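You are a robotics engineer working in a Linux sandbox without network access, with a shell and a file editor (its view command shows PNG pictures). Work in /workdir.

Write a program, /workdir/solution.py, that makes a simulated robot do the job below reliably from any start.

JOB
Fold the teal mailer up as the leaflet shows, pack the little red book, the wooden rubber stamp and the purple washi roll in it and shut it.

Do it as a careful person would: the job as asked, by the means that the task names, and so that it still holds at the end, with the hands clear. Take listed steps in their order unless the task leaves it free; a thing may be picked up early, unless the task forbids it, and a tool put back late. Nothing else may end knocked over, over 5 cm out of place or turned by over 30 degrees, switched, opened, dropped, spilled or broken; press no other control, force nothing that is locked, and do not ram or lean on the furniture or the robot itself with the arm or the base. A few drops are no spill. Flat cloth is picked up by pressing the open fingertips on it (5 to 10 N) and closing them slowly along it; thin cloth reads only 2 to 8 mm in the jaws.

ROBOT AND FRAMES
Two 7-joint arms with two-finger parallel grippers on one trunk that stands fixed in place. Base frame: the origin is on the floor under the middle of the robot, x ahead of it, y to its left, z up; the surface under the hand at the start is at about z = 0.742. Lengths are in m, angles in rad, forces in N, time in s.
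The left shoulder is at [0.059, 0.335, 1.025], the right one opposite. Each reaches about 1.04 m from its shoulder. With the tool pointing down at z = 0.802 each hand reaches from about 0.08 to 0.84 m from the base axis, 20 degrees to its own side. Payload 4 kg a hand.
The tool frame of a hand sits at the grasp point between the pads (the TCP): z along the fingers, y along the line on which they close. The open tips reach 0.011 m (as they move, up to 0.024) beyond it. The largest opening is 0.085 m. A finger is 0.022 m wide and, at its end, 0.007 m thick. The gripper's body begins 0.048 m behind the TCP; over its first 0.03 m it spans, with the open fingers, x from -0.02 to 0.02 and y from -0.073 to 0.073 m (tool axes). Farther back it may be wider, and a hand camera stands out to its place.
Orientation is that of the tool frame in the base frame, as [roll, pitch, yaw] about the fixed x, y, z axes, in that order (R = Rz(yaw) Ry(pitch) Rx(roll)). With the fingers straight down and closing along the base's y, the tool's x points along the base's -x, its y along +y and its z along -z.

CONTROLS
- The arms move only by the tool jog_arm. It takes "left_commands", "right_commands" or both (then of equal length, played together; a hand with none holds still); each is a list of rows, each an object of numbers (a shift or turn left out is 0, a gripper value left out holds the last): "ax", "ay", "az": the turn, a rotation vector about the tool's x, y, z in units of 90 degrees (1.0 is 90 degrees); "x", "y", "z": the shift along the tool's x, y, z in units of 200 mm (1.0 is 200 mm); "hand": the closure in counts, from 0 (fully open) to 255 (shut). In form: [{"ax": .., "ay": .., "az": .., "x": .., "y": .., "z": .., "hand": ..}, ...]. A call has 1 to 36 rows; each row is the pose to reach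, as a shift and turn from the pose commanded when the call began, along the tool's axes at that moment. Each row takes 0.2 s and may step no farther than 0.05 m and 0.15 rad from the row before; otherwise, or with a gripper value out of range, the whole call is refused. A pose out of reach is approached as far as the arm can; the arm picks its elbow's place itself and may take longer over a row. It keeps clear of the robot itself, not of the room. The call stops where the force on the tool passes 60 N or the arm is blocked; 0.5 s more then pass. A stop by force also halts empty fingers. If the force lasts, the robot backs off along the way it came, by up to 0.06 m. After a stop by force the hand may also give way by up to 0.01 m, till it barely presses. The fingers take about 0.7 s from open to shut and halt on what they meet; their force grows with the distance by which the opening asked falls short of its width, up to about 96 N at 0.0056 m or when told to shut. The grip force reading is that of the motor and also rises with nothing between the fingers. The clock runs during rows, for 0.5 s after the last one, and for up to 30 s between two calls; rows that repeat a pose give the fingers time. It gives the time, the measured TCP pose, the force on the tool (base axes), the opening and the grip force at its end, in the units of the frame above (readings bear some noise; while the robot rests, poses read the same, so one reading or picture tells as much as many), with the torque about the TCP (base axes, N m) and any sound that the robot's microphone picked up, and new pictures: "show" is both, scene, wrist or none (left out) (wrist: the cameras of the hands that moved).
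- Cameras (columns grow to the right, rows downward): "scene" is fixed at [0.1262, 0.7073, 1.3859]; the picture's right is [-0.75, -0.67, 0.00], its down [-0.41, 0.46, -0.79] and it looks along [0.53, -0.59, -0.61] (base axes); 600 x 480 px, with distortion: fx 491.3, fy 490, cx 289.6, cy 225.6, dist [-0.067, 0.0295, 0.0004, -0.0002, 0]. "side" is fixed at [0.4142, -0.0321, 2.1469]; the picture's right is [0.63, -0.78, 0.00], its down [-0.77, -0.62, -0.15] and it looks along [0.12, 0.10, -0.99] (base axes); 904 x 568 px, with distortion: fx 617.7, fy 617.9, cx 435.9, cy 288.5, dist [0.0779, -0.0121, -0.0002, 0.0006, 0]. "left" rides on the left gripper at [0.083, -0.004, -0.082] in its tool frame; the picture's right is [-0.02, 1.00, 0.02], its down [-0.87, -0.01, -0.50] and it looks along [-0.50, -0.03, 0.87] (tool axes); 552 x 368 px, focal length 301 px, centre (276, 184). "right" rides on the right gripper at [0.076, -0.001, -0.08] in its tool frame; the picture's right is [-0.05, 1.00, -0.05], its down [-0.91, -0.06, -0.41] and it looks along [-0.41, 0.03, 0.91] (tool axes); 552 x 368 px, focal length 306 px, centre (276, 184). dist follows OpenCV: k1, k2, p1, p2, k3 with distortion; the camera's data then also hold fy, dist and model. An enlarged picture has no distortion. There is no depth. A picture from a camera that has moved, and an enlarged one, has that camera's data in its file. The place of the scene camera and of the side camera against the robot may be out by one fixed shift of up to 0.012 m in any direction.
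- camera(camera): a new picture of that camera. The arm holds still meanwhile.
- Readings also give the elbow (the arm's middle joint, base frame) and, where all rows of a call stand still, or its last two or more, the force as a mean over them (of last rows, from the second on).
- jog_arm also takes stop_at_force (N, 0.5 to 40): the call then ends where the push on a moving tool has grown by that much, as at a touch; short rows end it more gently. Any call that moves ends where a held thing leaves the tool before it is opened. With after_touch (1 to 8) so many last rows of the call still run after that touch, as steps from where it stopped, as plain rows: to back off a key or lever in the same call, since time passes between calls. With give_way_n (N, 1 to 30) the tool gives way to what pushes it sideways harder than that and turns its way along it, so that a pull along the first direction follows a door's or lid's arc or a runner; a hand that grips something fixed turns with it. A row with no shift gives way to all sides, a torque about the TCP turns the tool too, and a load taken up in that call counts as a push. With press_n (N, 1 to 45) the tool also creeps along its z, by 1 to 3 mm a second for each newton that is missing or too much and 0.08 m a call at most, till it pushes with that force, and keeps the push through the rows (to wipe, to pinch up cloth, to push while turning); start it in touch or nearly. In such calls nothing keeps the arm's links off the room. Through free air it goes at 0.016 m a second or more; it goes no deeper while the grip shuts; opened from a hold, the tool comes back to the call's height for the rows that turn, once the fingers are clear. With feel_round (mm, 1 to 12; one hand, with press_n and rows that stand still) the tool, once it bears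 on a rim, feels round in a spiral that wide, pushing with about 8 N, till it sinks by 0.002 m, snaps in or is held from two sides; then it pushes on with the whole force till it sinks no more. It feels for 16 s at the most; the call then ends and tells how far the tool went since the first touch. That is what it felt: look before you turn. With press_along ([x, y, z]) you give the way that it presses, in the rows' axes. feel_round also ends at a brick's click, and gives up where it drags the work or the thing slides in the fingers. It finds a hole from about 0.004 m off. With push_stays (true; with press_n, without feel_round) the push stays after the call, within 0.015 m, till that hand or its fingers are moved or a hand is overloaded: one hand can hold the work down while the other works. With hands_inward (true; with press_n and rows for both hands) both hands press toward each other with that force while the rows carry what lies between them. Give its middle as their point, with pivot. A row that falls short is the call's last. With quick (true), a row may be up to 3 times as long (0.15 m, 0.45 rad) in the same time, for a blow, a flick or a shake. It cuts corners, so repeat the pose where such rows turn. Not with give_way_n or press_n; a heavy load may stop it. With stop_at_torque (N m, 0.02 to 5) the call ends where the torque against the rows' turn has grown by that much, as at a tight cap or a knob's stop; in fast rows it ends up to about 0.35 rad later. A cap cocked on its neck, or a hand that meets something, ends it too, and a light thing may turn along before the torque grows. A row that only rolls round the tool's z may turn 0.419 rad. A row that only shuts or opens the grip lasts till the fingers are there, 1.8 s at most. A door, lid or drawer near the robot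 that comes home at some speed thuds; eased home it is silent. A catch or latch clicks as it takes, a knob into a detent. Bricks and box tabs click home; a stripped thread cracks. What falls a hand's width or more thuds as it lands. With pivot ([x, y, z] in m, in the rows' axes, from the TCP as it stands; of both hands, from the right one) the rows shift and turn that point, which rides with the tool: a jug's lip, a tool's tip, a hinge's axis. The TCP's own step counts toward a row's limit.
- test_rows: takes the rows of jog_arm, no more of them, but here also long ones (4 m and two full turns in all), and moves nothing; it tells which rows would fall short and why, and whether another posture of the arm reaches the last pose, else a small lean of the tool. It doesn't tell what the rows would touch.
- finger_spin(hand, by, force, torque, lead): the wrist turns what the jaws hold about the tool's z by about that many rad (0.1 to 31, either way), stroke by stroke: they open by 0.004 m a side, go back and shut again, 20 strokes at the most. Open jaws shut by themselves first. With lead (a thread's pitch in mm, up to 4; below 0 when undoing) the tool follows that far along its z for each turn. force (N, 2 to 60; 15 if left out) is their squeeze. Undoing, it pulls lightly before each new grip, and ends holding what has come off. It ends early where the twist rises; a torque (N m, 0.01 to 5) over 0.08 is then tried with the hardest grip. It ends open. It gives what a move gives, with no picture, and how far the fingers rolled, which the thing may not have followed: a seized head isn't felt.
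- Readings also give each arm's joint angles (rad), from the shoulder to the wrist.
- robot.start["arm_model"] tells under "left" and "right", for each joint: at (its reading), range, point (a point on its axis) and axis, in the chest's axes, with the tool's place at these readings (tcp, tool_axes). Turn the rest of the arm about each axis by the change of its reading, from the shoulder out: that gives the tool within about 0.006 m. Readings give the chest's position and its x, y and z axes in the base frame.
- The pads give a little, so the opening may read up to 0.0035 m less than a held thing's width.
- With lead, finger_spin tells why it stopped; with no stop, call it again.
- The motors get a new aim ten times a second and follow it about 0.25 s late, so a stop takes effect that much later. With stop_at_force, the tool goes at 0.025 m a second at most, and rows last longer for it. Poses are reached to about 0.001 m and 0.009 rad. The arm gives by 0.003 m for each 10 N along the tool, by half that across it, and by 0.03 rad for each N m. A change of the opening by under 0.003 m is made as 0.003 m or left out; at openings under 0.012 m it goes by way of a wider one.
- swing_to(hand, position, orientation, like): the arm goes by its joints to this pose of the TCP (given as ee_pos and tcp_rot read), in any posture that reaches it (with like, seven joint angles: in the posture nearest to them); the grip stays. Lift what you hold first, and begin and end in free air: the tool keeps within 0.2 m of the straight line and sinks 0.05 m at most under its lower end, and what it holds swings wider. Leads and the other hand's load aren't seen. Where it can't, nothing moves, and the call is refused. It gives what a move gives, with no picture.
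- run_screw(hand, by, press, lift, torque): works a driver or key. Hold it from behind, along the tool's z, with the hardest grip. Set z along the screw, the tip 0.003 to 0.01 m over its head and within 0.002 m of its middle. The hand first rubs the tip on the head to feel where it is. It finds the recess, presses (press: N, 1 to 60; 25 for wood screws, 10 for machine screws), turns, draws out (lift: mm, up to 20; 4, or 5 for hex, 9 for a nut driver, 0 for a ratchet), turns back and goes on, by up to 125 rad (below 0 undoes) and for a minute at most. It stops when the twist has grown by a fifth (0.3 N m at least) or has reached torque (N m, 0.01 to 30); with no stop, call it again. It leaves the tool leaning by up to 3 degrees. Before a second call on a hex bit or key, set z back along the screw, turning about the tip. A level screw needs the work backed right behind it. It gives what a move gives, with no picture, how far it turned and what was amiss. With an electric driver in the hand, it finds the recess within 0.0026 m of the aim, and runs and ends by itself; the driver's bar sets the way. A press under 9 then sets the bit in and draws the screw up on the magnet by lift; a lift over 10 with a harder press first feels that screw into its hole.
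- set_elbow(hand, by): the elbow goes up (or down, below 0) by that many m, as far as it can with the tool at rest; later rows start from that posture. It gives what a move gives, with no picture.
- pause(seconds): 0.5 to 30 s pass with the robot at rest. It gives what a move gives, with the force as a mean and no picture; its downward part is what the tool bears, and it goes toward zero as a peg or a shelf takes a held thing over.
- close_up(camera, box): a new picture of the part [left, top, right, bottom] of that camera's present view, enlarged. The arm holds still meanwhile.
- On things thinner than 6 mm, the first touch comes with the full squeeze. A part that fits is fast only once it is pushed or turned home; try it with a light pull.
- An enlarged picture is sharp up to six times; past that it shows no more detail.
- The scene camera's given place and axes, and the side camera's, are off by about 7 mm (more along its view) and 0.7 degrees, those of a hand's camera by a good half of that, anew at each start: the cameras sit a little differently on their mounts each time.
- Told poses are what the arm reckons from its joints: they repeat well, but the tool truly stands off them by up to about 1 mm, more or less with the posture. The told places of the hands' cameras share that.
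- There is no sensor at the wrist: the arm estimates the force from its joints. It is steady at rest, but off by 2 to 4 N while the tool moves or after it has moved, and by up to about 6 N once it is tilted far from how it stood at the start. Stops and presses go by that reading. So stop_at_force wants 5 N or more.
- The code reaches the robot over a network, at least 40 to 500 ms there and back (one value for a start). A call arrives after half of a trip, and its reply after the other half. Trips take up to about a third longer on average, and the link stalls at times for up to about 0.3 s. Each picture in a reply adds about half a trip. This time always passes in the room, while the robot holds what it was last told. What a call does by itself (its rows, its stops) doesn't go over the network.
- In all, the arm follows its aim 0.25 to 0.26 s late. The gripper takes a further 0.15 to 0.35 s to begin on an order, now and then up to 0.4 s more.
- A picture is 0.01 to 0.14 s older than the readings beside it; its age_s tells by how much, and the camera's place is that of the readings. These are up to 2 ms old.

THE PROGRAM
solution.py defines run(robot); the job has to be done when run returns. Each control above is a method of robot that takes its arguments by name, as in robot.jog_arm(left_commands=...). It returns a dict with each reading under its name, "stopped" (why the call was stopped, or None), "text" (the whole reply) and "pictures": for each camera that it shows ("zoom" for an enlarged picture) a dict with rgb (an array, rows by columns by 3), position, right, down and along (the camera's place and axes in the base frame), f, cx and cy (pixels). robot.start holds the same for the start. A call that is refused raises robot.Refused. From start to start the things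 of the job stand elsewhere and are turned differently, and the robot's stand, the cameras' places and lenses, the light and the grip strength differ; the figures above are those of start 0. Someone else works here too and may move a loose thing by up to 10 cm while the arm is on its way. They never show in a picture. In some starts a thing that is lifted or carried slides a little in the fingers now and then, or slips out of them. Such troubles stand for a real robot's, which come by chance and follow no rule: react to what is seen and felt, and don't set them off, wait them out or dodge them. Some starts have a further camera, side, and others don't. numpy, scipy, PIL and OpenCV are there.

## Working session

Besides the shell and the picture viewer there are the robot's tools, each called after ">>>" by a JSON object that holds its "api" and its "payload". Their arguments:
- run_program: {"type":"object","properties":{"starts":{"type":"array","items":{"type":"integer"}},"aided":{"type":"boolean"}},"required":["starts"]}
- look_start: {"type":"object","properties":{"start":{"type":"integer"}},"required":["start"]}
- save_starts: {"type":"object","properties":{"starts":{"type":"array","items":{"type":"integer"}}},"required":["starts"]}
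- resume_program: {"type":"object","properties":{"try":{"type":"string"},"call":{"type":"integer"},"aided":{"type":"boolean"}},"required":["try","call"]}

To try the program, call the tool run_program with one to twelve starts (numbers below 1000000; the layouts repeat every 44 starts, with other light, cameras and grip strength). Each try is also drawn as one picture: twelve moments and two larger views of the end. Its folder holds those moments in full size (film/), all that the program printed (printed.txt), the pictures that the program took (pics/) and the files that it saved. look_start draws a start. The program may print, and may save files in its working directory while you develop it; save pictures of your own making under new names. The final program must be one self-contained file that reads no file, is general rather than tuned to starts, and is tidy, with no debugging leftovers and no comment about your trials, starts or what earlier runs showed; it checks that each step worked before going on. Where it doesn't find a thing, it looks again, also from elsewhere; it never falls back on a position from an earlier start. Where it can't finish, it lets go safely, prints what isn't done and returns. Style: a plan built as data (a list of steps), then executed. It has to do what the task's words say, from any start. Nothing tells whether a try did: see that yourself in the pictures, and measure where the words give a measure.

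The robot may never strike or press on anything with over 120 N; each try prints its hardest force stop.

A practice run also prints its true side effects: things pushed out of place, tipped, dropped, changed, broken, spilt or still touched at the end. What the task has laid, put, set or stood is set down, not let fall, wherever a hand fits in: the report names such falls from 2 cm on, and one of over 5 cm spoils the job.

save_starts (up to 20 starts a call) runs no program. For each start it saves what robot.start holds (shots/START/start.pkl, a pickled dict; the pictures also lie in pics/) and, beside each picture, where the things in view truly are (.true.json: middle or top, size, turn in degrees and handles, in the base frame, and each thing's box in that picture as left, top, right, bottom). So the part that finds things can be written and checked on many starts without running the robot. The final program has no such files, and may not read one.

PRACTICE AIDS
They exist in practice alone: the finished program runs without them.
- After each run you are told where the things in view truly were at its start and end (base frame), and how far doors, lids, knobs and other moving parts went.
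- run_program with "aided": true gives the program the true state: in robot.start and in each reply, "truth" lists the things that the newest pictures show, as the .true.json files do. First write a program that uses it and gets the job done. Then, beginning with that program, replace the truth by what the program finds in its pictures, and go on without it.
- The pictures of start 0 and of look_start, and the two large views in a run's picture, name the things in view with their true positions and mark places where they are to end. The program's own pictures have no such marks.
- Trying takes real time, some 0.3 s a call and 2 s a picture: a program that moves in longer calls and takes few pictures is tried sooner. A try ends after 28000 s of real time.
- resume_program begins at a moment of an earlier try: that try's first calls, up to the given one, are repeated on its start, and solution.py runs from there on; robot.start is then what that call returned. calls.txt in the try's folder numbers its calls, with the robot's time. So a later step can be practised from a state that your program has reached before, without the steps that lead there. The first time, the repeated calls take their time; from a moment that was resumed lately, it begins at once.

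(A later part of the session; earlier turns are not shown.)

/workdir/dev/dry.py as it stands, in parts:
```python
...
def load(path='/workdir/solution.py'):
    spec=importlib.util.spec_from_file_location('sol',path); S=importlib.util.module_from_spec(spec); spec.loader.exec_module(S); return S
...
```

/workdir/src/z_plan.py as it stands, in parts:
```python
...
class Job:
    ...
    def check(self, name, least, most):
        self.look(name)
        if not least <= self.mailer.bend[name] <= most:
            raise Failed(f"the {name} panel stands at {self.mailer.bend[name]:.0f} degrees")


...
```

```bash
cd /workdir && dev/s 31 0 18 19 | grep -v NOTE | cut -c1-200; dev/s 31 0 25 26 | cut -c1-200 | head -40
```

```text
# 031_start0
== 18 pack the book
243 424s go_freely R(202.1 -362.2 109.1) e(0.4 0.0 -0.9) F(-2 0 0) w85.1
246 LOOK(-0.9 -0.1 0.2) 
247 427s go_freely R(201.6 -363.1 45.4) e(0.5 -0.3 -0.7) F(-1 0 0) w72.4
248 430s pick R(201.6 -362.6 10.0) e(0.5 0.2 -0.3) F(-2 -1 -2) w53.9 g24
249 432s pick R(201.4 -362.2 109.5) e(0.3 0.6 -0.8) F(-1 -1 -2) w53.9 g23
252 LOOK(0.0 0.0 0.0)  book(202 -363 113 68)
253 440s pack R(4.2 12.3 15.1) e(0.2 0.4 -0.2) F(-1 1 -1) w53.9 g23
254 442s pack R(4.3 12.1 6.8) e(0.3 0.2 2.5) F(0 -0 0) w53.9 g23 J(0.7 1.3 -0.8 0.8 0.8 1.3 1.9)
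   ! stopped in row 4 (right hand): the force on the tool changed by as much as was asked
255 444s pack R(4.2 12.1 8.0) e(0.0 0.0 0.0) F(0 -0 0) w59.2
258 LOOK(0.0 -0.3 -0.1)  book(4 12 10 0)
259 448s push_book_aside L(-0.8 105.0 25.4) e(-0.7 0.0 0.3) F(0 -0 -2) w0.0
260 451s push_book_aside R(4.5 12.5 32.4) e(-0.1 -0.0 -0.5) F(0 0 -2) w0.0
261 455s push_book_aside R(4.4 -6.6 12.3) e(0.4 0.4 0.4) F(-1 1 0) w0.0
262 456s push_book_aside L(-1.2 185.5 86.2) e(-1.2 0.5 1.2) F(-1 -1 -1) w0.0
263 458s pack R(-14.8 11.9 103.6) e(-0.1 -0.1 0.1) F(0 -1 -1) w0.0
266 LOOK(0.2 -3.6 -0.1)  book(4 30 10 0)
== 19 pack the stamp
267 463s go_freely R(121.9 -351.5 108.3) e(1.6 -0.1 -1.5) F(-1 0 -2) w84.7
268 464s go_freely R(120.4 -351.3 109.5) F(0 -1 -2) w84.7
271 LOOK(13.6 -10.0 7.1)  book(4 30 10 0)
272 468s go_freely R(64.1 -352.1 44.5) e(0.5 -0.1 -0.4) F(-1 1 0) w59.5
273 472s pick R(63.8 -352.5 9.2) e(0.2 -0.4 0.1) F(-1 0 -1) w40.3
274 474s pick R(63.6 -352.1 108.8) e(-0.0 -0.0 -0.3) F(-1 0 -3) w40.3
277 LOOK(0.0 0.0 0.0)  stamp(107 -359 26 -84)
278 480s pack R(-21.7 -23.9 15.0) e(0.3 -0.0 -0.4) F(1 0 -1) w40.3
279 482s pack R(-21.6 -23.7 13.3) e(0.4 0.2 8.9) F(-1 0 -0) w40.3 J(0.6 1.2 -0.8 0.9 0.8 1.3 2.0)
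   ! stopped in row 3 (right hand): the force on the tool changed by as much as was asked
280 484s pack R(-21.5 -23.5 14.4) e(0.0 0.2 0.0) F(-1 0 -1) w47.3
283 LOOK(0.5 1.3 0.1)  book(5 32 10 -2)
284 487s pack R(-22.4 -23.8 109.0) e(-0.4 0.3 0.5) F(1 -1 -1) w47.3
287 LOOK(0.0 -0.1 -0.0) 
# 031_start0
== 25 fold the tuck flap in
354 596s go_freely L(90.7 79.7 31.3) e(-1.4 -0.2 1.2) F(-2 -1 -1) w0.0
357 LOOK(0.6 0.1 -0.2)  book(5 33 10 0)
358 599s back_the_box L(71.3 80.4 31.0) e(-0.9 0.4 0.9) F(0 -2 -1) w0.0
359 606s fold_flap R(-11.0 -60.0 170.8) e(0.2 -0.1 1.0) F(-1 2 4) w2.8 g90
362 LOOK(-0.7 0.0 -0.0) back=91 lid=13 flap=96 book(4 34 10 0)
363 609s stop_backing L(91.6 181.0 141.4) e(-1.1 0.7 1.4) F(-1 -1 -2) w0.0
366 LOOK(0.7 -0.6 0.0) 
== 26 tuck the flap in
367 615s go_freely L(19.2 -19.8 185.9) e(-1.2 0.2 1.1) F(1 0 0) w50.0
368 616s tuck_flap_in L(18.9 -19.6 170.7) e(-1.5 0.5 0.9) F(1 1 0) w50.4
369 619s leave_flap R(-11.0 -58.9 169.6) e(0.2 0.2 -0.2) F(-1 2 2) w10.1
370 620s leave_flap R(-40.2 -154.4 158.8) e(-0.1 -0.1 -0.5) F(1 2 0) w10.1
373 LOOK(-5.7 -58.8 2.6) lid=16 flap=86 book(2 32 10 -1) roll(24 -33 10 -1)
374 626s go_freely R(92.3 -30.5 49.4) e(0.3 -0.3 -0.5) F(0 1 0) w0.0
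377 LOOK(0.0 0.0 0.0) 
378 628s back_the_box R(72.2 -30.3 50.4) e(0.2 -0.2 0.4) F(0 1 -1) w0.0
379 635s tuck_flap_in L(-18.3 -19.6 111.8) e(-3.1 0.5 2.4) F(-4 0 3) w58.4 g3
382 LOOK(4.8 -59.1 -0.2) lid=59 flap=92 book(4 33 10 0) roll(27 -33 10 0)
383 638s tuck_flap_in L(-22.8 -20.4 92.1) e(-3.9 -0.3 1.3) F(-5 0 3) w61.9 g3
386 LOOK(13.9 -40.7 13.8) front=91 lid=70 flap=94 book(2 34 10 0) roll(27 -35 10 1)
Traceback (most recent call last):
  File "solution.py", line 1023, in run
    log(f'== {i} {PLAN[i].what}'); PLAN[i].action(job,*PLAN[i].arguments)
                                   ~~~~~~~~~~~~~~^^^^^^^^^^^^^^^^^^^^^^^^
  File "solution.py", line 843, in tuck_flap_in
    job.check("flap", 98, 120)
    ~~~~~~~~~^^^^^^^^^^^^^^^^^
  File "solution.py", line 882, in check
    raise Failed(f"the {name} panel stands at {self.mailer.bend[name]:.0f} degrees")
<run_path>.Failed: the flap panel stands at 94 degrees
```

```bash
cd /workdir && dev/s 31 5 21 26 | grep -v NOTE | cut -c1-200 | head -70
```

```text
# 031_start5
== 21 take hold of the lid
303 458s go_freely L(93.2 106.4 241.7) e(-0.3 -1.2 -0.7) F(-2 0 1) w60.1
306 LOOK(0.0 0.1 -0.0) 
307 464s hold_flap L(90.1 58.4 226.7) e(-0.4 -1.5 -0.5) F(-3 -2 3) w2.9 g30
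310 LOOK(0.0 0.0 0.0) 
== 22 fold the right wing in
311 473s go_freely R(104.4 -204.6 113.7) e(0.5 -0.7 -0.4) F(-4 -2 1) w62.3
312 476s go_freely R(134.0 -196.5 115.4) e(0.9 -0.4 -0.4) F(-2 -2 1) w62.3
315 LOOK(1.0 0.0 -0.0)  book(8 42 12 -5)
316 484s fold_wing R(64.5 -59.4 130.4) e(0.6 -1.2 -0.3) F(-4 -6 2) w16.6
317 487s fold_wing R(64.5 -59.0 130.5) e(0.6 -0.8 -0.2) F(-4 -5 2) w16.6
320 LOOK(-1.9 0.5 0.4) rw=160 book(8 41 12 -5)
321 491s fold_wing R(40.9 -178.6 136.4) e(0.1 -0.3 0.7) F(-2 -1 2) w64.4
324 LOOK(0.9 -0.0 -0.4) rw=93
== 23 change hands
325 494s go_freely R(94.3 -108.2 242.2) e(0.8 -0.4 -0.3) F(-3 -4 -1) w61.2
328 LOOK(-0.1 0.1 -0.2) 
329 500s hold_flap R(90.5 -60.7 227.6) e(0.3 -0.7 0.3) F(-3 -4 1) w2.9 g30
330 503s leave_flap L(90.4 58.7 226.9) e(-0.1 -1.5 -0.5) F(-2 -3 3) w29.9
331 505s leave_flap L(96.1 154.0 258.6) e(-0.1 -1.3 0.9) F(-2 -2 0) w29.9
334 LOOK(1.1 -0.6 0.1) 
== 24 fold the left wing in
335 508s go_freely L(133.2 195.6 117.9) e(0.5 -0.8 1.0) F(-4 -2 0) w64.4
338 LOOK(1.0 -0.2 0.0)  book(7 41 12 -5) stamp(-23 -24 12 0) roll(26 -29 12 26)
339 517s fold_wing L(63.7 58.2 131.1) e(0.2 0.0 0.5) F(-3 -1 2) w14.4
340 520s fold_wing L(63.7 58.2 131.1) e(0.2 0.0 0.5) F(-3 -1 2) w14.4
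343 LOOK(-1.0 -1.7 -0.0) lw=160 stamp(-23 -24 12 0) roll(27 -29 12 26)
344 524s fold_wing L(40.0 178.8 135.4) e(-0.2 0.5 -0.0) F(-2 -3 1) w64.1
347 LOOK(-1.0 0.7 0.0) lw=93
== 25 fold the tuck flap in
348 528s go_freely L(91.7 79.3 30.4) e(-0.3 -0.8 0.5) F(-1 0 2) w0.0
351 LOOK(0.9 0.6 0.4)  roll(26 -30 11 26)
352 530s back_the_box L(71.9 80.0 29.6) e(-0.2 -0.1 -0.3) F(-2 -2 2) w0.0
353 537s fold_flap R(-11.9 -61.9 170.5) e(0.7 -2.0 1.3) F(-3 -6 5) w2.9 g30
356 LOOK(0.1 -1.1 0.3) lid=16 flap=94 book(7 42 11 -6)
357 540s stop_backing L(92.7 179.0 139.6) e(0.5 -1.4 -0.3) F(-2 -2 3) w0.0 rF(-3 -6 5)
360 LOOK(-0.1 -0.1 -0.1) 
== 26 tuck the flap in
361 545s go_freely L(16.5 -20.8 181.3) e(-0.3 -0.9 -1.8) F(-1 1 2) w51.1 rF(-3 -5 4)
362 546s tuck_flap_in L(16.3 -21.1 167.1) e(-0.5 -1.1 -1.1) F(0 -1 3) w51.5 rF(-3 -5 4)
363 548s leave_flap R(-12.8 -59.9 170.6) e(0.1 -1.4 1.5) F(-4 -2 2) w9.7
364 550s leave_flap R(-41.5 -154.6 159.2) e(0.4 -1.0 1.0) F(-3 -2 1) w10.1
367 LOOK(-0.0 0.2 0.1) flap=92 rw=78
368 554s go_freely R(91.6 -30.7 50.3) e(-0.3 -0.6 0.3) F(-2 -3 1) w0.0
371 LOOK(0.0 0.0 0.0) 
372 556s back_the_box R(71.9 -31.1 50.0) e(-0.0 -1.0 -0.0) F(1 -2 1) w0.0
373 563s tuck_flap_in L(-4.3 -21.2 128.1) e(9.6 -1.2 16.0) F(10 0 28) w64.1 g16
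376 LOOK(-1.7 -0.2 -0.1) z12 tilt 12 lid=20 flap=146 rt=96 ri=84 book(5 42 25 -6) stamp(-25 -23 19 -1) roll(23 -30 29 26)
377 565s tuck_flap_in L(-3.1 -20.8 132.1) e(17.1 -0.7 41.1) F(0 -1 7) w64.4 J(0.5 0.4 0.2 1.9 -0.1 0.7 -1.9)
   ! stops so far: 1, the hardest at 63 N
   ! stopped in row 8 (left hand): the force on the tool passed its limit at 63 N (the readings are from after the stop)
 call last):
  File "solution.py", line 1023, in run
    log(f'== {i} {PLAN[i].what}'); PLAN[i].action(job,*PLAN[i].arguments)
                                   ~~~~~~~~~~~~~~^^^^^^^^^^^^^^^^^^^^^^^^
  File "solution.py", line 841, in tuck_flap_in
    hands.go("left", *[astride_ridge(mailer, lid, flap) for lid, flap in stages if lid >= 53])
    ~~~~~~~~^^^^^^^^^^^^^^^^^^^^^^^^^^^^^^^^^^^^^^^^^^^^^^^^^^^^^^^^^^^^^^^^^^^^^^^^^^^^^^^^^^
  File "solution.py", line 239, in go
    return self.go_together({hand: poses}, **options)
           ~~~~~~~~~~~~~~~~^^^^^^^^^^^^^^^^^^^^^^^^^^
  File "solution.py", line 276, in go_together
    raise Failed("a move fell short: " + (stopped or "out of reach"))
<run_path>.Failed: a move fell short: stopped in row 8 (left hand): the force on the tool passed its limit at 63 N (the readings are from after the stop); the commanded p
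```

```bash
cd /workdir && dev/at 31:0:366:zoom,right 31:0:373:zoom 31:0:377:zoom 31:0:382:zoom,left 3 520
```

```text
408_zoom.png 410_right.png 416_zoom.png 420_zoom.png 425_zoom.png 426_left.png
```

View /tmp/a.png

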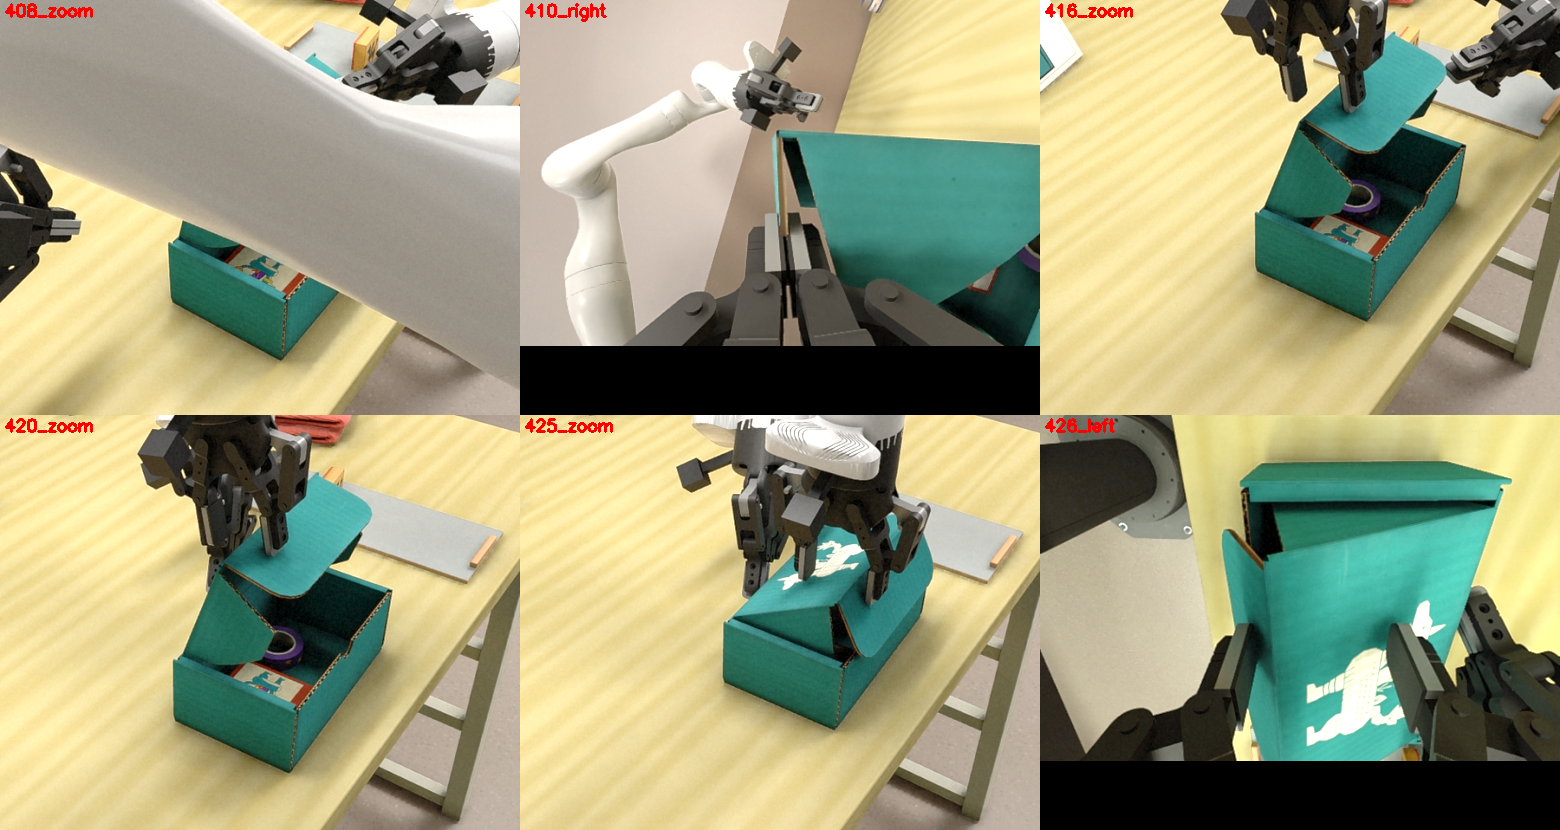

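```bash
cd /workdir && cat dev/find.py; sed -n 1,60p dev/lib.py; ls runs/031_start0 | head -20; ls runs/031_start0/pics | head -12; cat runs/031_start0/pics/001_zoom.json; echo; cat runs/031_start0/pics/002_left.json; echo; cat runs/031_start0/pics/000_scene.json; head -5 runs/031_start0/calls.txt | cut -c1-200; ls runs | tr '\n' ' '
```

```text
"""quick stance scoring: kin(hand,pose) -> margins over extreme origins; clear(pose,bend,skip) -> clearance"""
import sys; sys.path.insert(0,'/workdir/dev')
from dry import *
ORIG=[(410,220),(410,295),(510,220),(470,300)]
_f=Fake(); _a=_f.arm['left']; L1=np.linalg.norm(_a.P[3]-_a.P[1]); L2=np.linalg.norm(_a.P[5]-_a.P[3]); WR=np.linalg.norm(_a.t-_a.P[5])
def arm(hand,pose,o,yaw=20):
    s=S.SIDE[hand]; A=S.turn(S.Z,yaw); R=A@pose.rotation; p=A@pose.tcp+[*o,742]; sh=np.array([59,335*s,1025.]); w=p-R[:,2]*WR; d=np.linalg.norm(w-sh); n=(w-sh)/d
    a=(L1**2-L2**2+d*d)/(2*d); h=np.sqrt(max(L1**2-a*a,0)); u=np.array([0,0.3*s,1]); u=u-n*(u@n); u/=np.linalg.norm(u); e=sh+a*n+h*u; f=(w-e)/np.linalg.norm(w-e)
    j6=np.arccos(f@R[:,2]); i=-f@R; j7=np.arctan2(i[1],-i[0])
    return d,j6,j7,(sh,e,w,p,R)
def kin(hand,poses,yaw=20,orig=None):
    """reach margin mm, near margin mm, j6 min, j6 max, j7 max"""
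    v=np.array([[arm(hand,p,o,yaw)[:3] for p in poses] for o in orig or ORIG]); j7=np.abs(np.unwrap(v[...,2],axis=1)).max()
    return round(732-v[...,0].max()),round(v[...,0].min()-262),round(v[...,1].min(),2),round(v[...,1].max(),2),round(j7,2)
def kin_ok(k): return k[0]>=0 and k[1]>=0 and k[2]>0.2 and k[3]<2.0 and k[4]<2.85
def points(bend):
    m=S.Mailer(); m.bend.update(bend); pl=m.placements(); return {n:(PP[n]@pl[n][0].T+pl[n][1]) for n in PP}
def clear(pose,pts,touch=()):
    """least clearance of the hand to the panels (pads may touch those named) and to the table"""
    P=parts(pose.width); best=(1e9,'')
    for name,c in pts.items():
        q=(c-pose.tcp)@pose.rotation; q=q[(q[:,2]<50)&(abs(q[:,1])<105)&(q[:,0]>-80)&(q[:,0]<125)]
        if not len(q): continue
        for n,(c0,Q,hs) in P.items():
            if name in touch and n.startswith(('pad','back')): continue
            d=np.abs((q-c0)@Q)-hs; v=(np.linalg.norm(np.maximum(d,0),axis=1)+np.minimum(d.max(1),0)).min()-1.5; best=min(best,(round(v),n+'/'+name))
        d=np.c_[np.hypot(q[:,0],q[:,1])-41,np.abs(q[:,2]+225)-130]; v=(np.linalg.norm(np.maximum(d,0),axis=1)+np.minimum(d.max(1),0)).min()-1.5; best=min(best,(round(v),'body/'+name))
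    for n,(c0,Q,hs) in P.items():
        if not n.startswith(('pad','back')): best=min(best,(round((pose.tcp+pose.rotation@c0)[2]-np.abs((pose.rotation@Q)[2])@hs),n+'/table'))
    return best
def apart(a,b): return round(sdf(np.vstack(list(cloud(*a).values()))[::2],*b)[0])
import numpy as np, cv2, pickle
from scipy.spatial.transform import Rotation as Rot
np.set_printoptions(precision=4, suppress=True, linewidth=160)
HANDS=('left','right')
def unit(v):
    v=np.asarray(v,float); return v/np.linalg.norm(v)
def turn(axis,deg):
    return Rot.from_rotvec(unit(axis)*np.radians(deg)).as_matrix()
def axes(z,x):
    z=unit(z); x=np.asarray(x,float); x=unit(x-z*(x@z))
    return np.column_stack([x,np.cross(z,x),z])
X,Y,Z=np.eye(3)
class Rig:
    def __init__(s,robot):
        s.robot=robot; s.last=robot.start; s.p={}; s.R={}; s.g={}; s.T={}
        if 'left_ee_pos' not in s.last: s.last=robot.pause(seconds=0.5)
        for h in HANDS:
            s.sync(h); s.g[h]=None
        s.note(robot.start)
        s.o=np.zeros(3); s.B=np.eye(3)
    def note(s,r):
        if 'left_ee_pos' in r: s.last=r
        s.fresh=[]
        for t in r.get('truth') or []:
            n=t['name'].replace('teal mailer ',''); s.T[n]=t; s.fresh.append(n)
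        return r
    def meas(s,h):
        return np.array(s.last[h+'_ee_pos']),Rot.from_euler('xyz',s.last[h+'_tcp_rot']).as_matrix()
    def sync(s,h):
        s.p[h],s.R[h]=s.meas(h)
    def W(s,p): return s.o+s.B@(np.asarray(p,float)/1000)
    def L(s,p): return s.B.T@(np.asarray(p,float)-s.o)*1000
    def at(s,h): return s.L(s.meas(h)[0])
    def cmd(s,h): return s.L(s.p[h]), s.B.T@s.R[h]
    def force(s,h): return s.B.T@np.array(s.last[h+'_wrist_force'])
    def go(s,left=None,right=None,step=30,astep=0.14,hold=0,**kw):
        """waypoints (p mm, R, counts) in the work frame; lists of equal length run together"""
        ways={h:w for h,w in (('left',left),('right',right)) if w is not None}
        ways={h:([w] if isinstance(w,tuple) else w) for h,w in ways.items()}
        n=max(len(w) for w in ways.values())
        cur={h:(s.p[h],s.R[h],s.g[h]) for h in ways}; rows={h:[] for h in ways}
        for i in range(n):
            nxt={}; k=1
            for h,w in ways.items():
                t=tuple(w[min(i,len(w)-1)])+(None,None)
                p=cur[h][0] if t[0] is None else s.W(t[0]); R=cur[h][1] if t[1] is None else s.B@t[1]; g=cur[h][2] if t[2] is None else t[2]
                rv=Rot.from_matrix(cur[h][1].T@R).as_rotvec()
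                nxt[h]=(p,R,g,rv)
                k=max(k,int(np.ceil(np.linalg.norm(p-cur[h][0])*1000/step-1e-6)),int(np.ceil(np.linalg.norm(rv)/astep-1e-6)))
            for h,(p,R,g,rv) in nxt.items():
                p0,R0,g0=cur[h]
                for j in range(1,k+1):
                    f=j/k
                    rows[h].append((p0+(p-p0)*f,R0@Rot.from_rotvec(rv*f).as_matrix(),g if g0 is None else g0+(g-g0)*f))
                cur[h]=(p,R,g)
        for h in rows: rows[h]+= [rows[h][-1]]*hold
        N=len(next(iter(rows.values())))
        for a in range(0,N,36):
            args={}
            for h in rows:
calls.txt
film
film.png
log.txt
look_000.pkl
look_005.pkl
look_010.pkl
look_016.pkl
look_024.pkl
look_034.pkl
look_038.pkl
look_047.pkl
look_054.pkl
look_059.pkl
look_063.pkl
look_071.pkl
look_092.pkl
look_097.pkl
look_103.pkl
look_108.pkl
000_left.json
000_left.png
000_right.json
000_right.png
000_scene.json
000_scene.png
000_side.json
000_side.png
004_zoom.json
004_zoom.png
005_left.json
005_left.png


{"position": [0.1262, 0.7073, 1.3859], "right": [-0.7463, -0.6656, 0.0], "down": [-0.4081, 0.4576, -0.79], "along": [0.5258, -0.5896, -0.6131], "f": 491.3, "cx": 289.6, "cy": 225.6, "fy": 490.0, "dist": [-0.067, 0.0295, 0.0004, -0.0002, 0], "model": "radial", "age_s": 0.045}1 6.1 s jog_arm
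2 10.7 s jog_arm
3 11.0 s close_up
4 11.3 s camera
5 11.7 s camera
002_start10 003_start16 004_start16 005_start16 006_start16 007_start16 008_start16 009_start16 010_start16 011_start16 012_start16 013_start16 014_start16 015_start16 016_start16 017_start16 018_start16 019_start16 020_start16 021_start16 022_start0 022_start1 022_start16 023_start16 024_start16 025_start10 025_start16 025_start17 025_start18 025_start2 025_start5 026_start10 026_start16 026_start17 026_start5 027_start5 028_start10 028_start16 028_start17 029_start10 029_start16 029_start17 029_start2 030_start0 030_start10 030_start17 030_start2 031_start0 031_start10 031_start2 031_start5 cat: runs/031_start0/pics/001_zoom.json: No such file or directory
cat: runs/031_start0/pics/002_left.json: No such file or directory
```

```bash
cd /workdir && python3 -c "
import pickle,numpy as np
s=pickle.load(open('shots/0/start.pkl','rb'))
print([k for k in s]); 
for c,p in s['pictures'].items(): print(c,{k:(v if k!='rgb' else v.shape) for k,v in p.items()})
print(s['arm_model']['left'])
for i in range(20):
    s=pickle.load(open(f'shots/{i}/start.pkl','rb')); print(i,[(c,p['rgb'].shape[:2],round(p['f']),np.round(p['position'],2).tolist() if c in('scene','side') else '', 'D' if 'dist' in p else '') for c,p in s['pictures'].items()])
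" | cut -c1-900
```

```text
['stopped', 'text', 'clock', 'left_ee_pos', 'left_tcp_rot', 'left_wrist_force', 'left_wrist_torque', 'left_gripper_width', 'left_gripper_force', 'left_joint angles', 'left_elbow', 'right_ee_pos', 'right_tcp_rot', 'right_wrist_force', 'right_wrist_torque', 'right_gripper_width', 'right_gripper_force', 'right_joint angles', 'right_elbow', 'chest position', 'chest axes', 'pictures', 'arm_model']
scene {'position': array([0.1262, 0.7073, 1.3859]), 'right': array([-0.7463, -0.6656,  0.    ]), 'down': array([-0.4081,  0.4576, -0.79  ]), 'along': array([ 0.5258, -0.5896, -0.6131]), 'f': 491.3, 'cx': 289.6, 'cy': 225.6, 'fy': 490.0, 'dist': array([-0.067 ,  0.0295,  0.0004, -0.0002,  0.    ]), 'model': 'radial', 'age_s': 0.045, 'rgb': (480, 600, 3)}
right {'position': array([ 0.4085, -0.2464,  1.1335]), 'right': array([0.0458, 0.9975, 0.0535]), 'down': array([ 0.9096, -0.0638,  0.4106]), 'along': array([ 0.413 ,  0.0298, -0.9102]), 'f': 305.7, 'cx': 276.0, 'cy': 184.0, 'age_s': 0.036, 'rgb': (368, 552, 3)}
left {'position': array([0.4186, 0.2027, 1.0896]), 'right': array([ 0.0222,  0.9996, -0.0199]), 'down': array([ 0.8672, -0.0093,  0.4979]), 'along': array([ 0.4975, -0.0283, -0.867 ]), 'f': 301.3, 'cx': 276.0, 'cy': 184.0, 'age_s': 0.024, 'rgb': (368, 552, 3)}
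side {'position': array([ 0.4142, -0.0321,  2.1469]), 'right': array([ 0.6266, -0.7794,  0.    ]), 'down': array([-0.7702, -0.6193, -0.1525]), 'along': array([ 0.1188,  0.0955, -0.9883]), 'f': 617.7, 'cx': 435.9, 'cy': 288.5, 'fy': 617.9, 'dist': array([ 0.0779, -0.0121, -0.0002,  0.0006,  0.    ]), 'model': 'radial', 'age_s': 0.028, 'rgb': (568, 904, 3)}
{'at': [-0.20438, 0.49428, -0.7477, 1.47271, 0.34034, 1.30638, 2.56947], 'range': [[-3.05433, 3.05433], [-2.19911, 2.19911], [-3.05433, 3.05433], [0.03491, 2.53073], [-3.05433, 3.05433], [-2.04204, 2.04204], [-3.05433, 3.05433]], 'point': [[0.06, 0.33, -0.1284], [0.0589, 0.3353, 0.0], [0.1553, 0.3618, 0.1852], [0.2503, 0.3767, 0.3725], [0.4167, 0.2624, 0.3204], [0.5026, 0.2068, 0.2928], [0.5027, 0.2065, 0.1254]], 'axis': [[0.0, 0.0, -1.0], [-0.203, 0.9792, 0.0], [0.4645, 0.0963, 0.8803], [0.4372, 0.8395, -0.3225], [0.8119, -0.5227, -0.2599], [0.5413, 0.8409, -0.0002], [0.0012, -0.001, -1.0]], 'slides': [False, False, False, False, False, False, False], 'tcp': [0.5029, 0.2064, -0.0167], 'tool_axes': [[-1.0, -0.0002, -0.0012], [-0.0002, 1.0, -0.001], [0.0012, -0.001, -1.0]]}
0 [('scene', (480, 600), 491, [0.13, 0.71, 1.39], 'D'), ('right', (368, 552), 306, '', ''), ('left', (368, 552), 301, '', ''), ('side', (568, 904), 618, [0.41, -0.03, 2.15], 'D')]
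1 [('scene', (480, 600), 441, [0.28, 0.79, 1.45], 'D'), ('right', (368, 552), 337, '', ''), ('left', (368, 552), 344, '', ''), ('side', (568, 904), 558, [0.16, 0.03, 1.7], 'D')]
2 [('scene', (480, 600), 496, [0.4, -0.51, 1.4], 'D'), ('right', (368, 552), 330, '', ''), ('left', (368, 552), 334, '', ''), ('side', (568, 904), 661, [0.19, 0.58, 2.09], 'D')]
3 [('scene', (480, 600), 556, [0.07, 0.84, 1.44], 'D'), ('right', (368, 552), 302, '', ''), ('left', (368, 552), 311, '', ''), ('side', (568, 904), 734, [0.16, 0.09, 2.15], 'D')]
4 [('scene', (480, 600), 468, [0.97, 0.6, 1.55], 'D'), ('right', (368, 552), 315, '', ''), ('left', (368, 552), 308, '', ''), ('side', (568, 904), 432, [0.24, -0.12, 1.81], 'D')]
5 [('scene', (480, 600), 502, [0.36, -0.56, 1.5], 'D'), ('right', (368, 552), 348, '', ''), ('left', (368, 552), 313, '', ''), ('side', (568, 904), 622, [0.19, -0.01, 2.17], 'D')]
6 [('scene', (480, 600), 484, [0.13, 0.68, 1.45], 'D'), ('right', (368, 552), 352, '', ''), ('left', (368, 552), 344, '', ''), ('side', (568, 904), 534, [0.51, 0.23, 1.81], 'D')]
7 [('scene', (480, 600), 482, [0.1, -0.39, 1.58], 'D'), ('right', (368, 552), 298, '', ''), ('left', (368, 552), 341, '', ''), ('side', (568, 904), 744, [0.25, 0.39, 2.13], 'D')]
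8 [('scene', (480, 600), 451, [0.03, 0.67, 1.45], 'D'), ('right', (368, 552), 331, '', ''), ('left', (368, 552), 326, '', ''), ('side', (568, 904), 762, [0.14, 0.03, 2.1], 'D')]
9 [('scene', (480, 600), 571, [-0.08, -0.42, 1.91], 'D'), ('right', (368, 552), 298, '', ''), ('left', (368, 552), 350, '', ''), ('side', (568, 904), 632, [0.31, 0.1, 1.81], 'D')]
10 [('scene', (480, 600), 553, [-0.03, -0.26, 1.35], 'D'), ('right', (368, 552), 306, '', ''), ('left', (368, 552), 358, '', ''), ('side', (568, 904), 569, [0.45, 0.42, 1.76], 'D')]
11 [('scene', (480, 600), 524, [0.38, 0.73, 1.6], 'D'), ('right', (368, 552), 294, '', ''), ('left', (368, 552), 319, '', ''), ('side', (568, 904), 500, [0.17, 0.06, 1.77], 'D')]
12 [('scene', (480, 600), 429, [0.27, 0.67, 1.62], 'D'), ('right', (368, 552), 324, '', ''), ('left', (368, 552), 326, '', ''), ('side', (568, 904), 770, [0.87, 0.17, 2.14], 'D')]
13 [('scene', (480, 600), 454, [0.25, 0.75, 1.44], 'D'), ('right', (368, 552), 302, '', ''), ('left', (368, 552), 332, '', ''), ('side', (568, 904), 584, [0.84, 0.03, 1.71], 'D')]
14 [('scene', (480, 600), 419, [0.39, 0.65, 1.62], 'D'), ('right', (368, 552), 324, '', ''), ('left', (368, 552), 349, '', ''), ('side', (568, 904), 762, [0.27, 0.33, 2.13], 'D')]
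15 [('scene', (480, 600), 469, [-0.01, -0.36, 1.54], 'D'), ('right', (368, 552), 354, '', ''), ('left', (368, 552), 351, '', ''), ('side', (568, 904), 617, [0.36, 0.1, 1.81], 'D')]
16 [('scene', (480, 600), 472, [0.08, 0.73, 1.44], 'D'), ('right', (368, 552), 322, '', ''), ('left', (368, 552), 294, '', ''), ('side', (568, 904), 751, [0.11, -0.11, 2.09], 'D')]
17 [('scene', (480, 600), 435, [0.43, -0.66, 1.35], 'D'), ('right', (368, 552), 316, '', ''), ('left', (368, 552), 363, '', ''), ('side', (568, 904), 559, [0.2, 0.12, 1.8], 'D')]
18 [('scene', (480, 600), 452, [0.35, 0.78, 1.42], 'D'), ('right', (368, 552), 354, '', ''), ('left', (368, 552), 353, '', ''), ('side', (568, 904), 581, [0.55, 0.28, 1.79], 'D')]
19 [('scene', (480, 600), 527, [0.12, 0.81, 1.43], 'D'), ('right', (368, 552), 296, '', ''), ('left', (368, 552), 325, '', ''), ('side', (568, 904), 646, [0.53, 0.06, 1.85], 'D')]
```

```bash
cd /workdir && cat runs/031_start0/pics/004_zoom.json; echo; dev/at 31:0:246:right 31:0:271:right 31:0:277:right 31:2:236:right 31:2:242:right 31:2:282:right 31:2:288:right 31:2:294:right 31:2:277:right 3 520
```

```text
{"position": [0.1262, 0.7073, 1.3859], "right": [-0.7463, -0.6656, 0.0], "down": [-0.4081, 0.4576, -0.79], "along": [0.5258, -0.5896, -0.6131], "f": 1078.3, "cx": 212.9, "cy": 172.5, "age_s": 0.034}
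284_right.png 310_right.png 317_right.png 273_right.png 279_right.png 322_right.png 328_right.png 334_right.png 316_right.png
```

View /tmp/a.png

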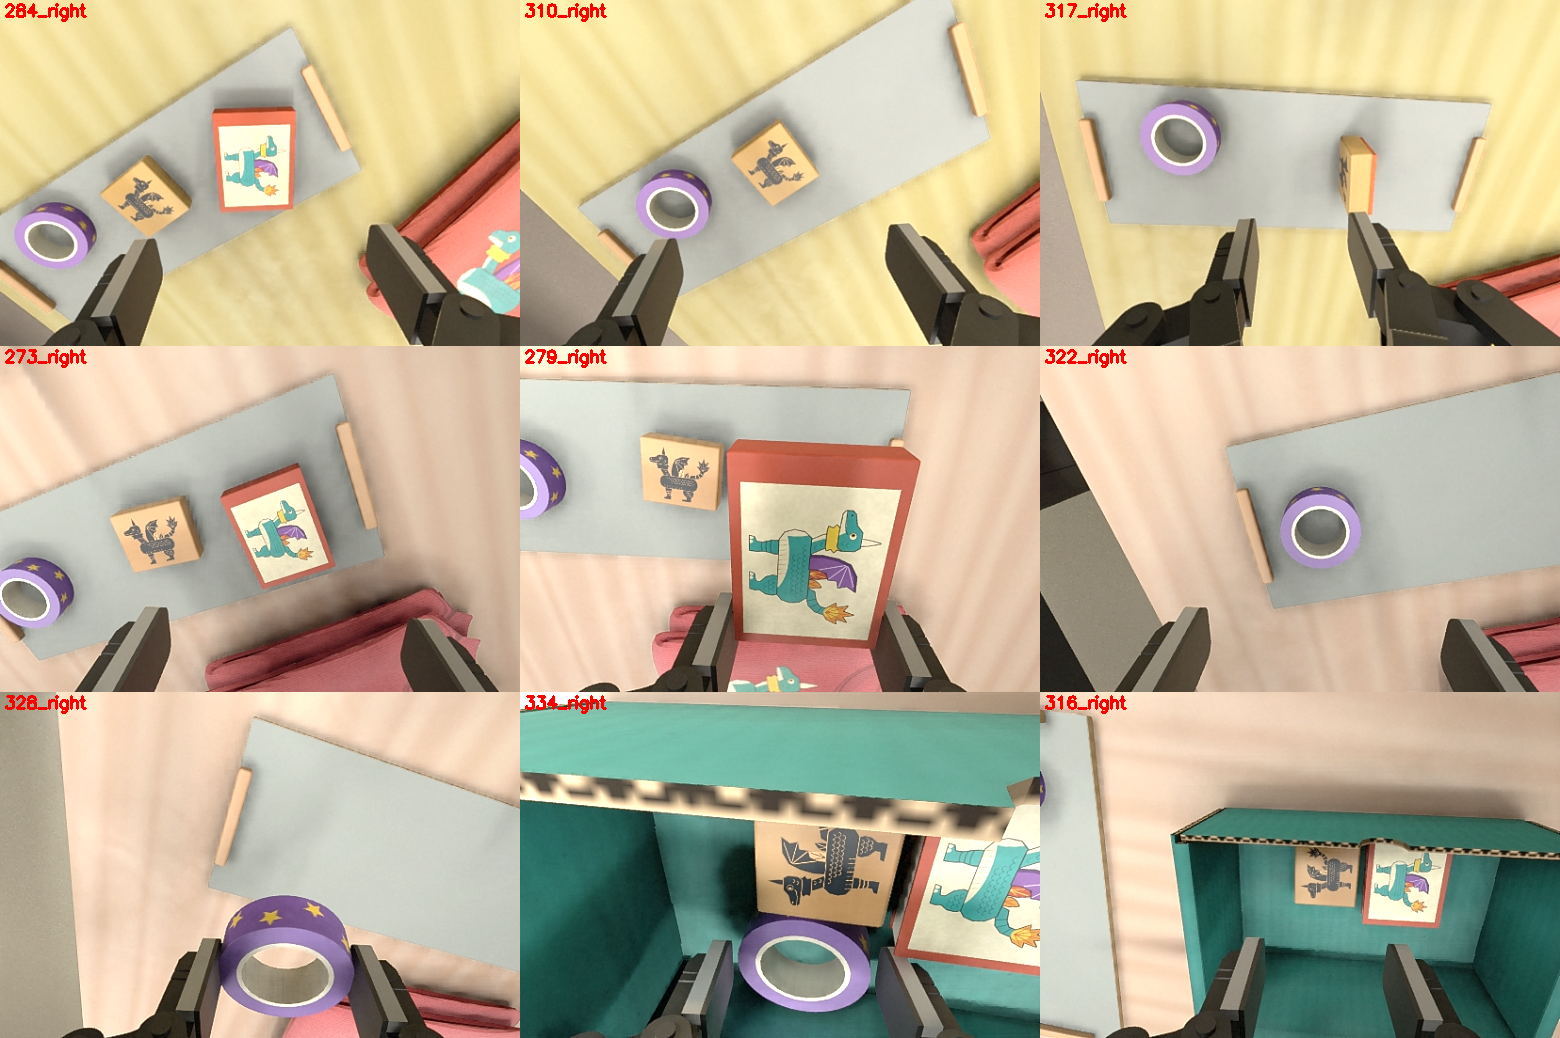

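```bash
cd /workdir && cat > dev/trays.py <<'E'
import pickle,numpy as np,cv2,json,glob
out=[]
for i in range(20):
    s=pickle.load(open(f'shots/{i}/start.pkl','rb')); p=s['pictures']['right']
    T={t['name']:t for f in glob.glob(f'shots/{i}/pics/*.true.json') for t in (lambda j:j if isinstance(j,list) else j['things'])(json.load(open(f)))}
    c=np.mean([T[n]['centre'] for n in ("little red book", "wooden rubber stamp", "purple washi roll")],axis=0)
    im=cv2.resize(p['rgb'],(330,220),interpolation=cv2.INTER_AREA)[...,::-1].copy(); cv2.putText(im,str(i),(4,16),0,.6,(0,0,255),2); out.append(im)
    print(i,[ (np.round(np.array(T[n]['centre'][:2])*1000).astype(int).tolist(),int(T[n]['yaw'])) for n in ("little red book", "wooden rubber stamp", "purple washi roll")],[(k,t['centre'][:2],t['size'],t['yaw']) for k,t in T.items() if 'board' in k])
    if i<3: print([k for k in T if 'mailer' not in k])
cv2.imwrite('/tmp/a.png',np.vstack([np.hstack(out[r*5:r*5+5]) for r in range(4)]))
E
python3 dev/trays.py
```

```text
0 [([691, -164], -112), ([609, -157], -76), ([526, -159], 110)] []
['little red book', 'wooden rubber stamp', 'purple washi roll']
1 [([622, -112], -27), ([436, -136], -70), ([531, -139], -78)] [('order board', [0.536, -0.122], [0.123, 0.289, 0.014], -84.0)]
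['little red book', 'wooden rubber stamp', 'purple washi roll', 'order board', 'folded red t-shirt']
2 [([657, -78], -87), ([580, -57], -4), ([468, -72], 87)] [('order board', [0.568, -0.068], [0.125, 0.298, 0.013], -87.0)]
['little red book', 'wooden rubber stamp', 'purple washi roll', 'order board', 'folded red t-shirt']
3 [([570, -97], -175), ([481, -113], 85), ([397, -117], 18)] [('order board', [0.491, -0.119], [0.128, 0.26, 0.013], -88.0)]
4 [([529, -239], 22), ([439, -234], 65), ([370, -235], -155)] [('order board', [0.454, -0.226], [0.131, 0.286, 0.014], -92.0)]
5 [([528, -170], 85), ([442, -129], 106), ([344, -139], 135)] [('order board', [0.445, -0.152], [0.12, 0.265, 0.014], -93.0)]
6 [([645, -223], 87), ([557, -210], 165), ([483, -219], -2)] [('order board', [0.553, -0.229], [0.124, 0.27, 0.014], -94.0)]
7 [([519, -209], 142), ([430, -226], 111), ([345, -231], -171)] [('order board', [0.439, -0.217], [0.132, 0.291, 0.015], -94.0)]
8 [([635, -159], -172), ([552, -196], -78), ([479, -192], -158)] [('order board', [0.563, -0.173], [0.127, 0.261, 0.013], -87.0)]
9 [([546, -142], -148), ([436, -144], 117), ([368, -183], -52)] [('order board', [0.457, -0.151], [0.128, 0.297, 0.014], -85.0)]
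10 [([617, -69], 22), ([540, -74], -66), ([430, -46], -7)] [('order board', [0.533, -0.063], [0.128, 0.288, 0.014], -89.0)]
11 [([542, -220], -13), ([461, -191], -37), ([369, -200], -20)] [('order board', [0.452, -0.217], [0.118, 0.303, 0.014], -88.0)]
12 [([536, -200], -96), ([470, -193], 90), ([409, -179], -54)] [('order board', [0.48, -0.196], [0.134, 0.269, 0.014], -97.0)]
13 [([613, -203], 12), ([537, -206], 94), ([471, -174], 130)] [('order board', [0.546, -0.199], [0.127, 0.259, 0.014], -91.0)]
14 [([587, -233], -137), ([430, -217], -148), ([500, -249], -170)] [('order board', [0.504, -0.238], [0.126, 0.277, 0.015], -87.0)]
15 [([491, -195], -137), ([404, -219], 100), ([323, -184], -97)] [('order board', [0.409, -0.196], [0.13, 0.274, 0.015], -89.0)]
16 [([649, -167], -172), ([567, -193], 50), ([487, -179], -75)] [('order board', [0.565, -0.174], [0.116, 0.267, 0.013], -80.0)]
17 [([489, -152], -51), ([403, -179], 101), ([338, -152], 165)] [('order board', [0.407, -0.154], [0.129, 0.272, 0.014], -88.0)]
18 [([661, -212], -91), ([589, -181], 118), ([515, -177], -175)] [('order board', [0.587, -0.19], [0.132, 0.265, 0.015], -94.0)]
19 [([518, -193], 11), ([434, -196], -85), ([362, -186], -4)] [('order board', [0.432, -0.212], [0.118, 0.279, 0.014], -93.0)]
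```

View /tmp/a.png

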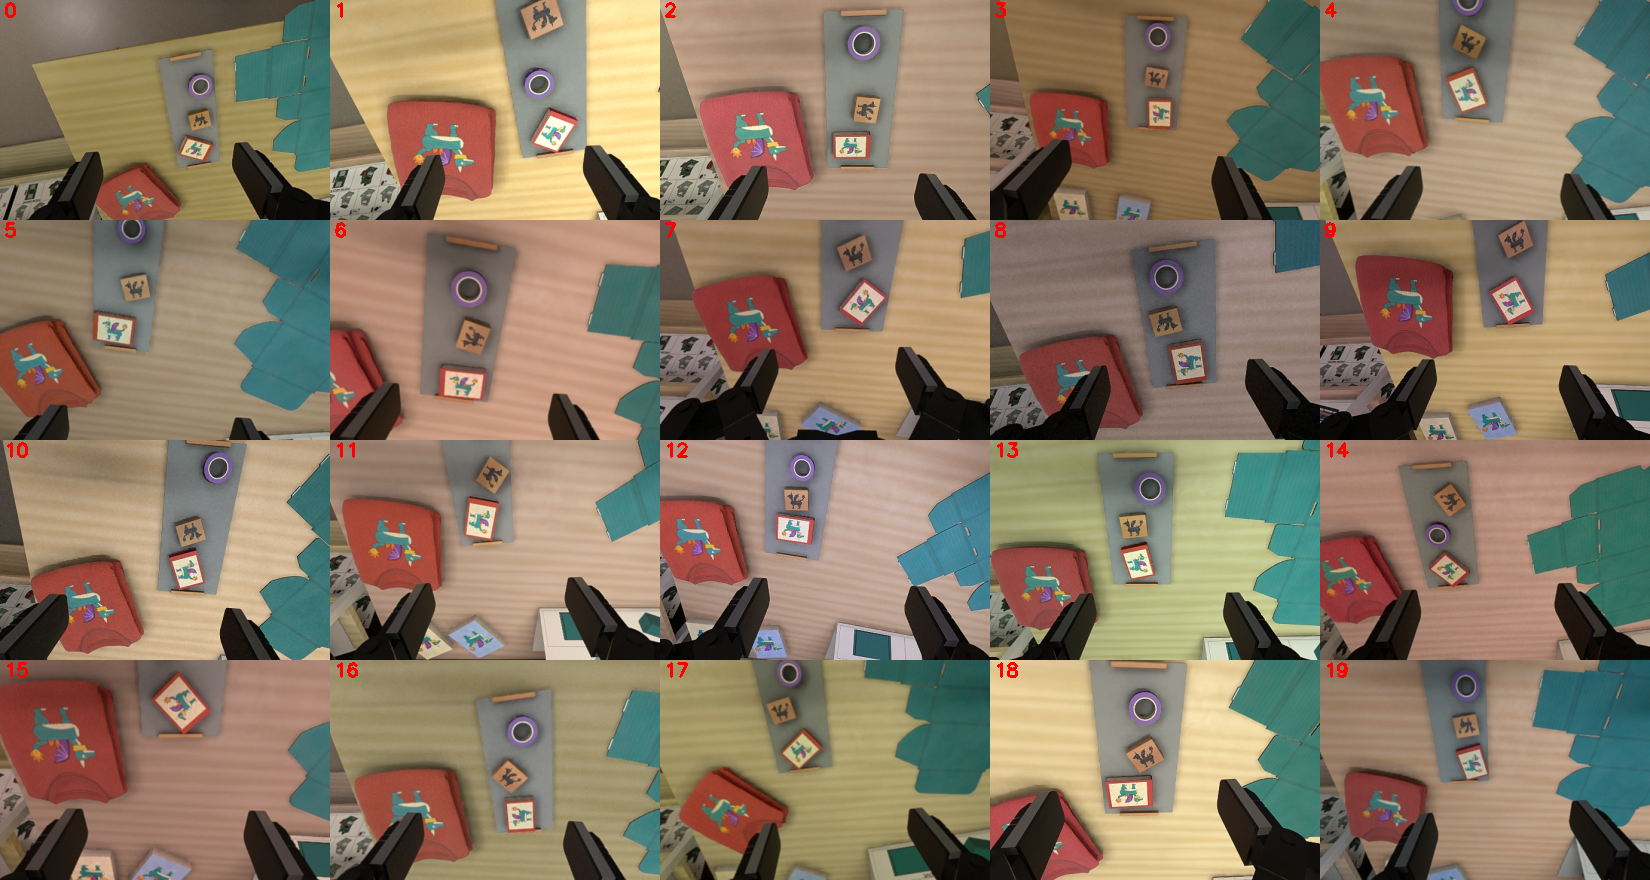

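```bash
cd /workdir && sed -n 1,40p dev/dry.py | cut -c1-260 | grep -n "def parts" -A16
```

```text
32:def parts(w):
33-    w=max(w,0); e=S.tip_reach(w); h=w/2; out={}
34-    def box(n,x,y,z): out[n]=(np.array([np.mean(x),np.mean(y),np.mean(z)]),np.eye(3),np.abs([np.ptp(x),np.ptp(y),np.ptp(z)])/2)
35-    def bar(n,a,b,hx,ht):
36-        a=np.array([0,*a]);b=np.array([0,*b]); d=(b-a)/np.linalg.norm(b-a); out[n]=((a+b)/2,np.column_stack([[1,0,0],np.cross(d,[1,0,0]),d]),np.array([hx,ht,np.linalg.norm(b-a)/2+3]))
37-    for s in (1,-1):
38-        box(f'pad{s}',(-11,11),(s*h,s*(h+7)),(e-37.5,e)); box(f'backing{s}',(-7,7),(s*(h+7),s*(h+12)),(e-40,e-9))
39-        box(f'knuckle{s}',(-14,14),(s*(h+3),s*(h+31)),(e-50,e-38))
40-        f=w/85; bar(f'link{s}',(s*(h+26),e-43),(s*(55+13*np.sin(f*1.7)),-58-25*f),15,6); bar(f'inner{s}',(s*(h+8),e-44),(s*12.7,-76),19,5)
```

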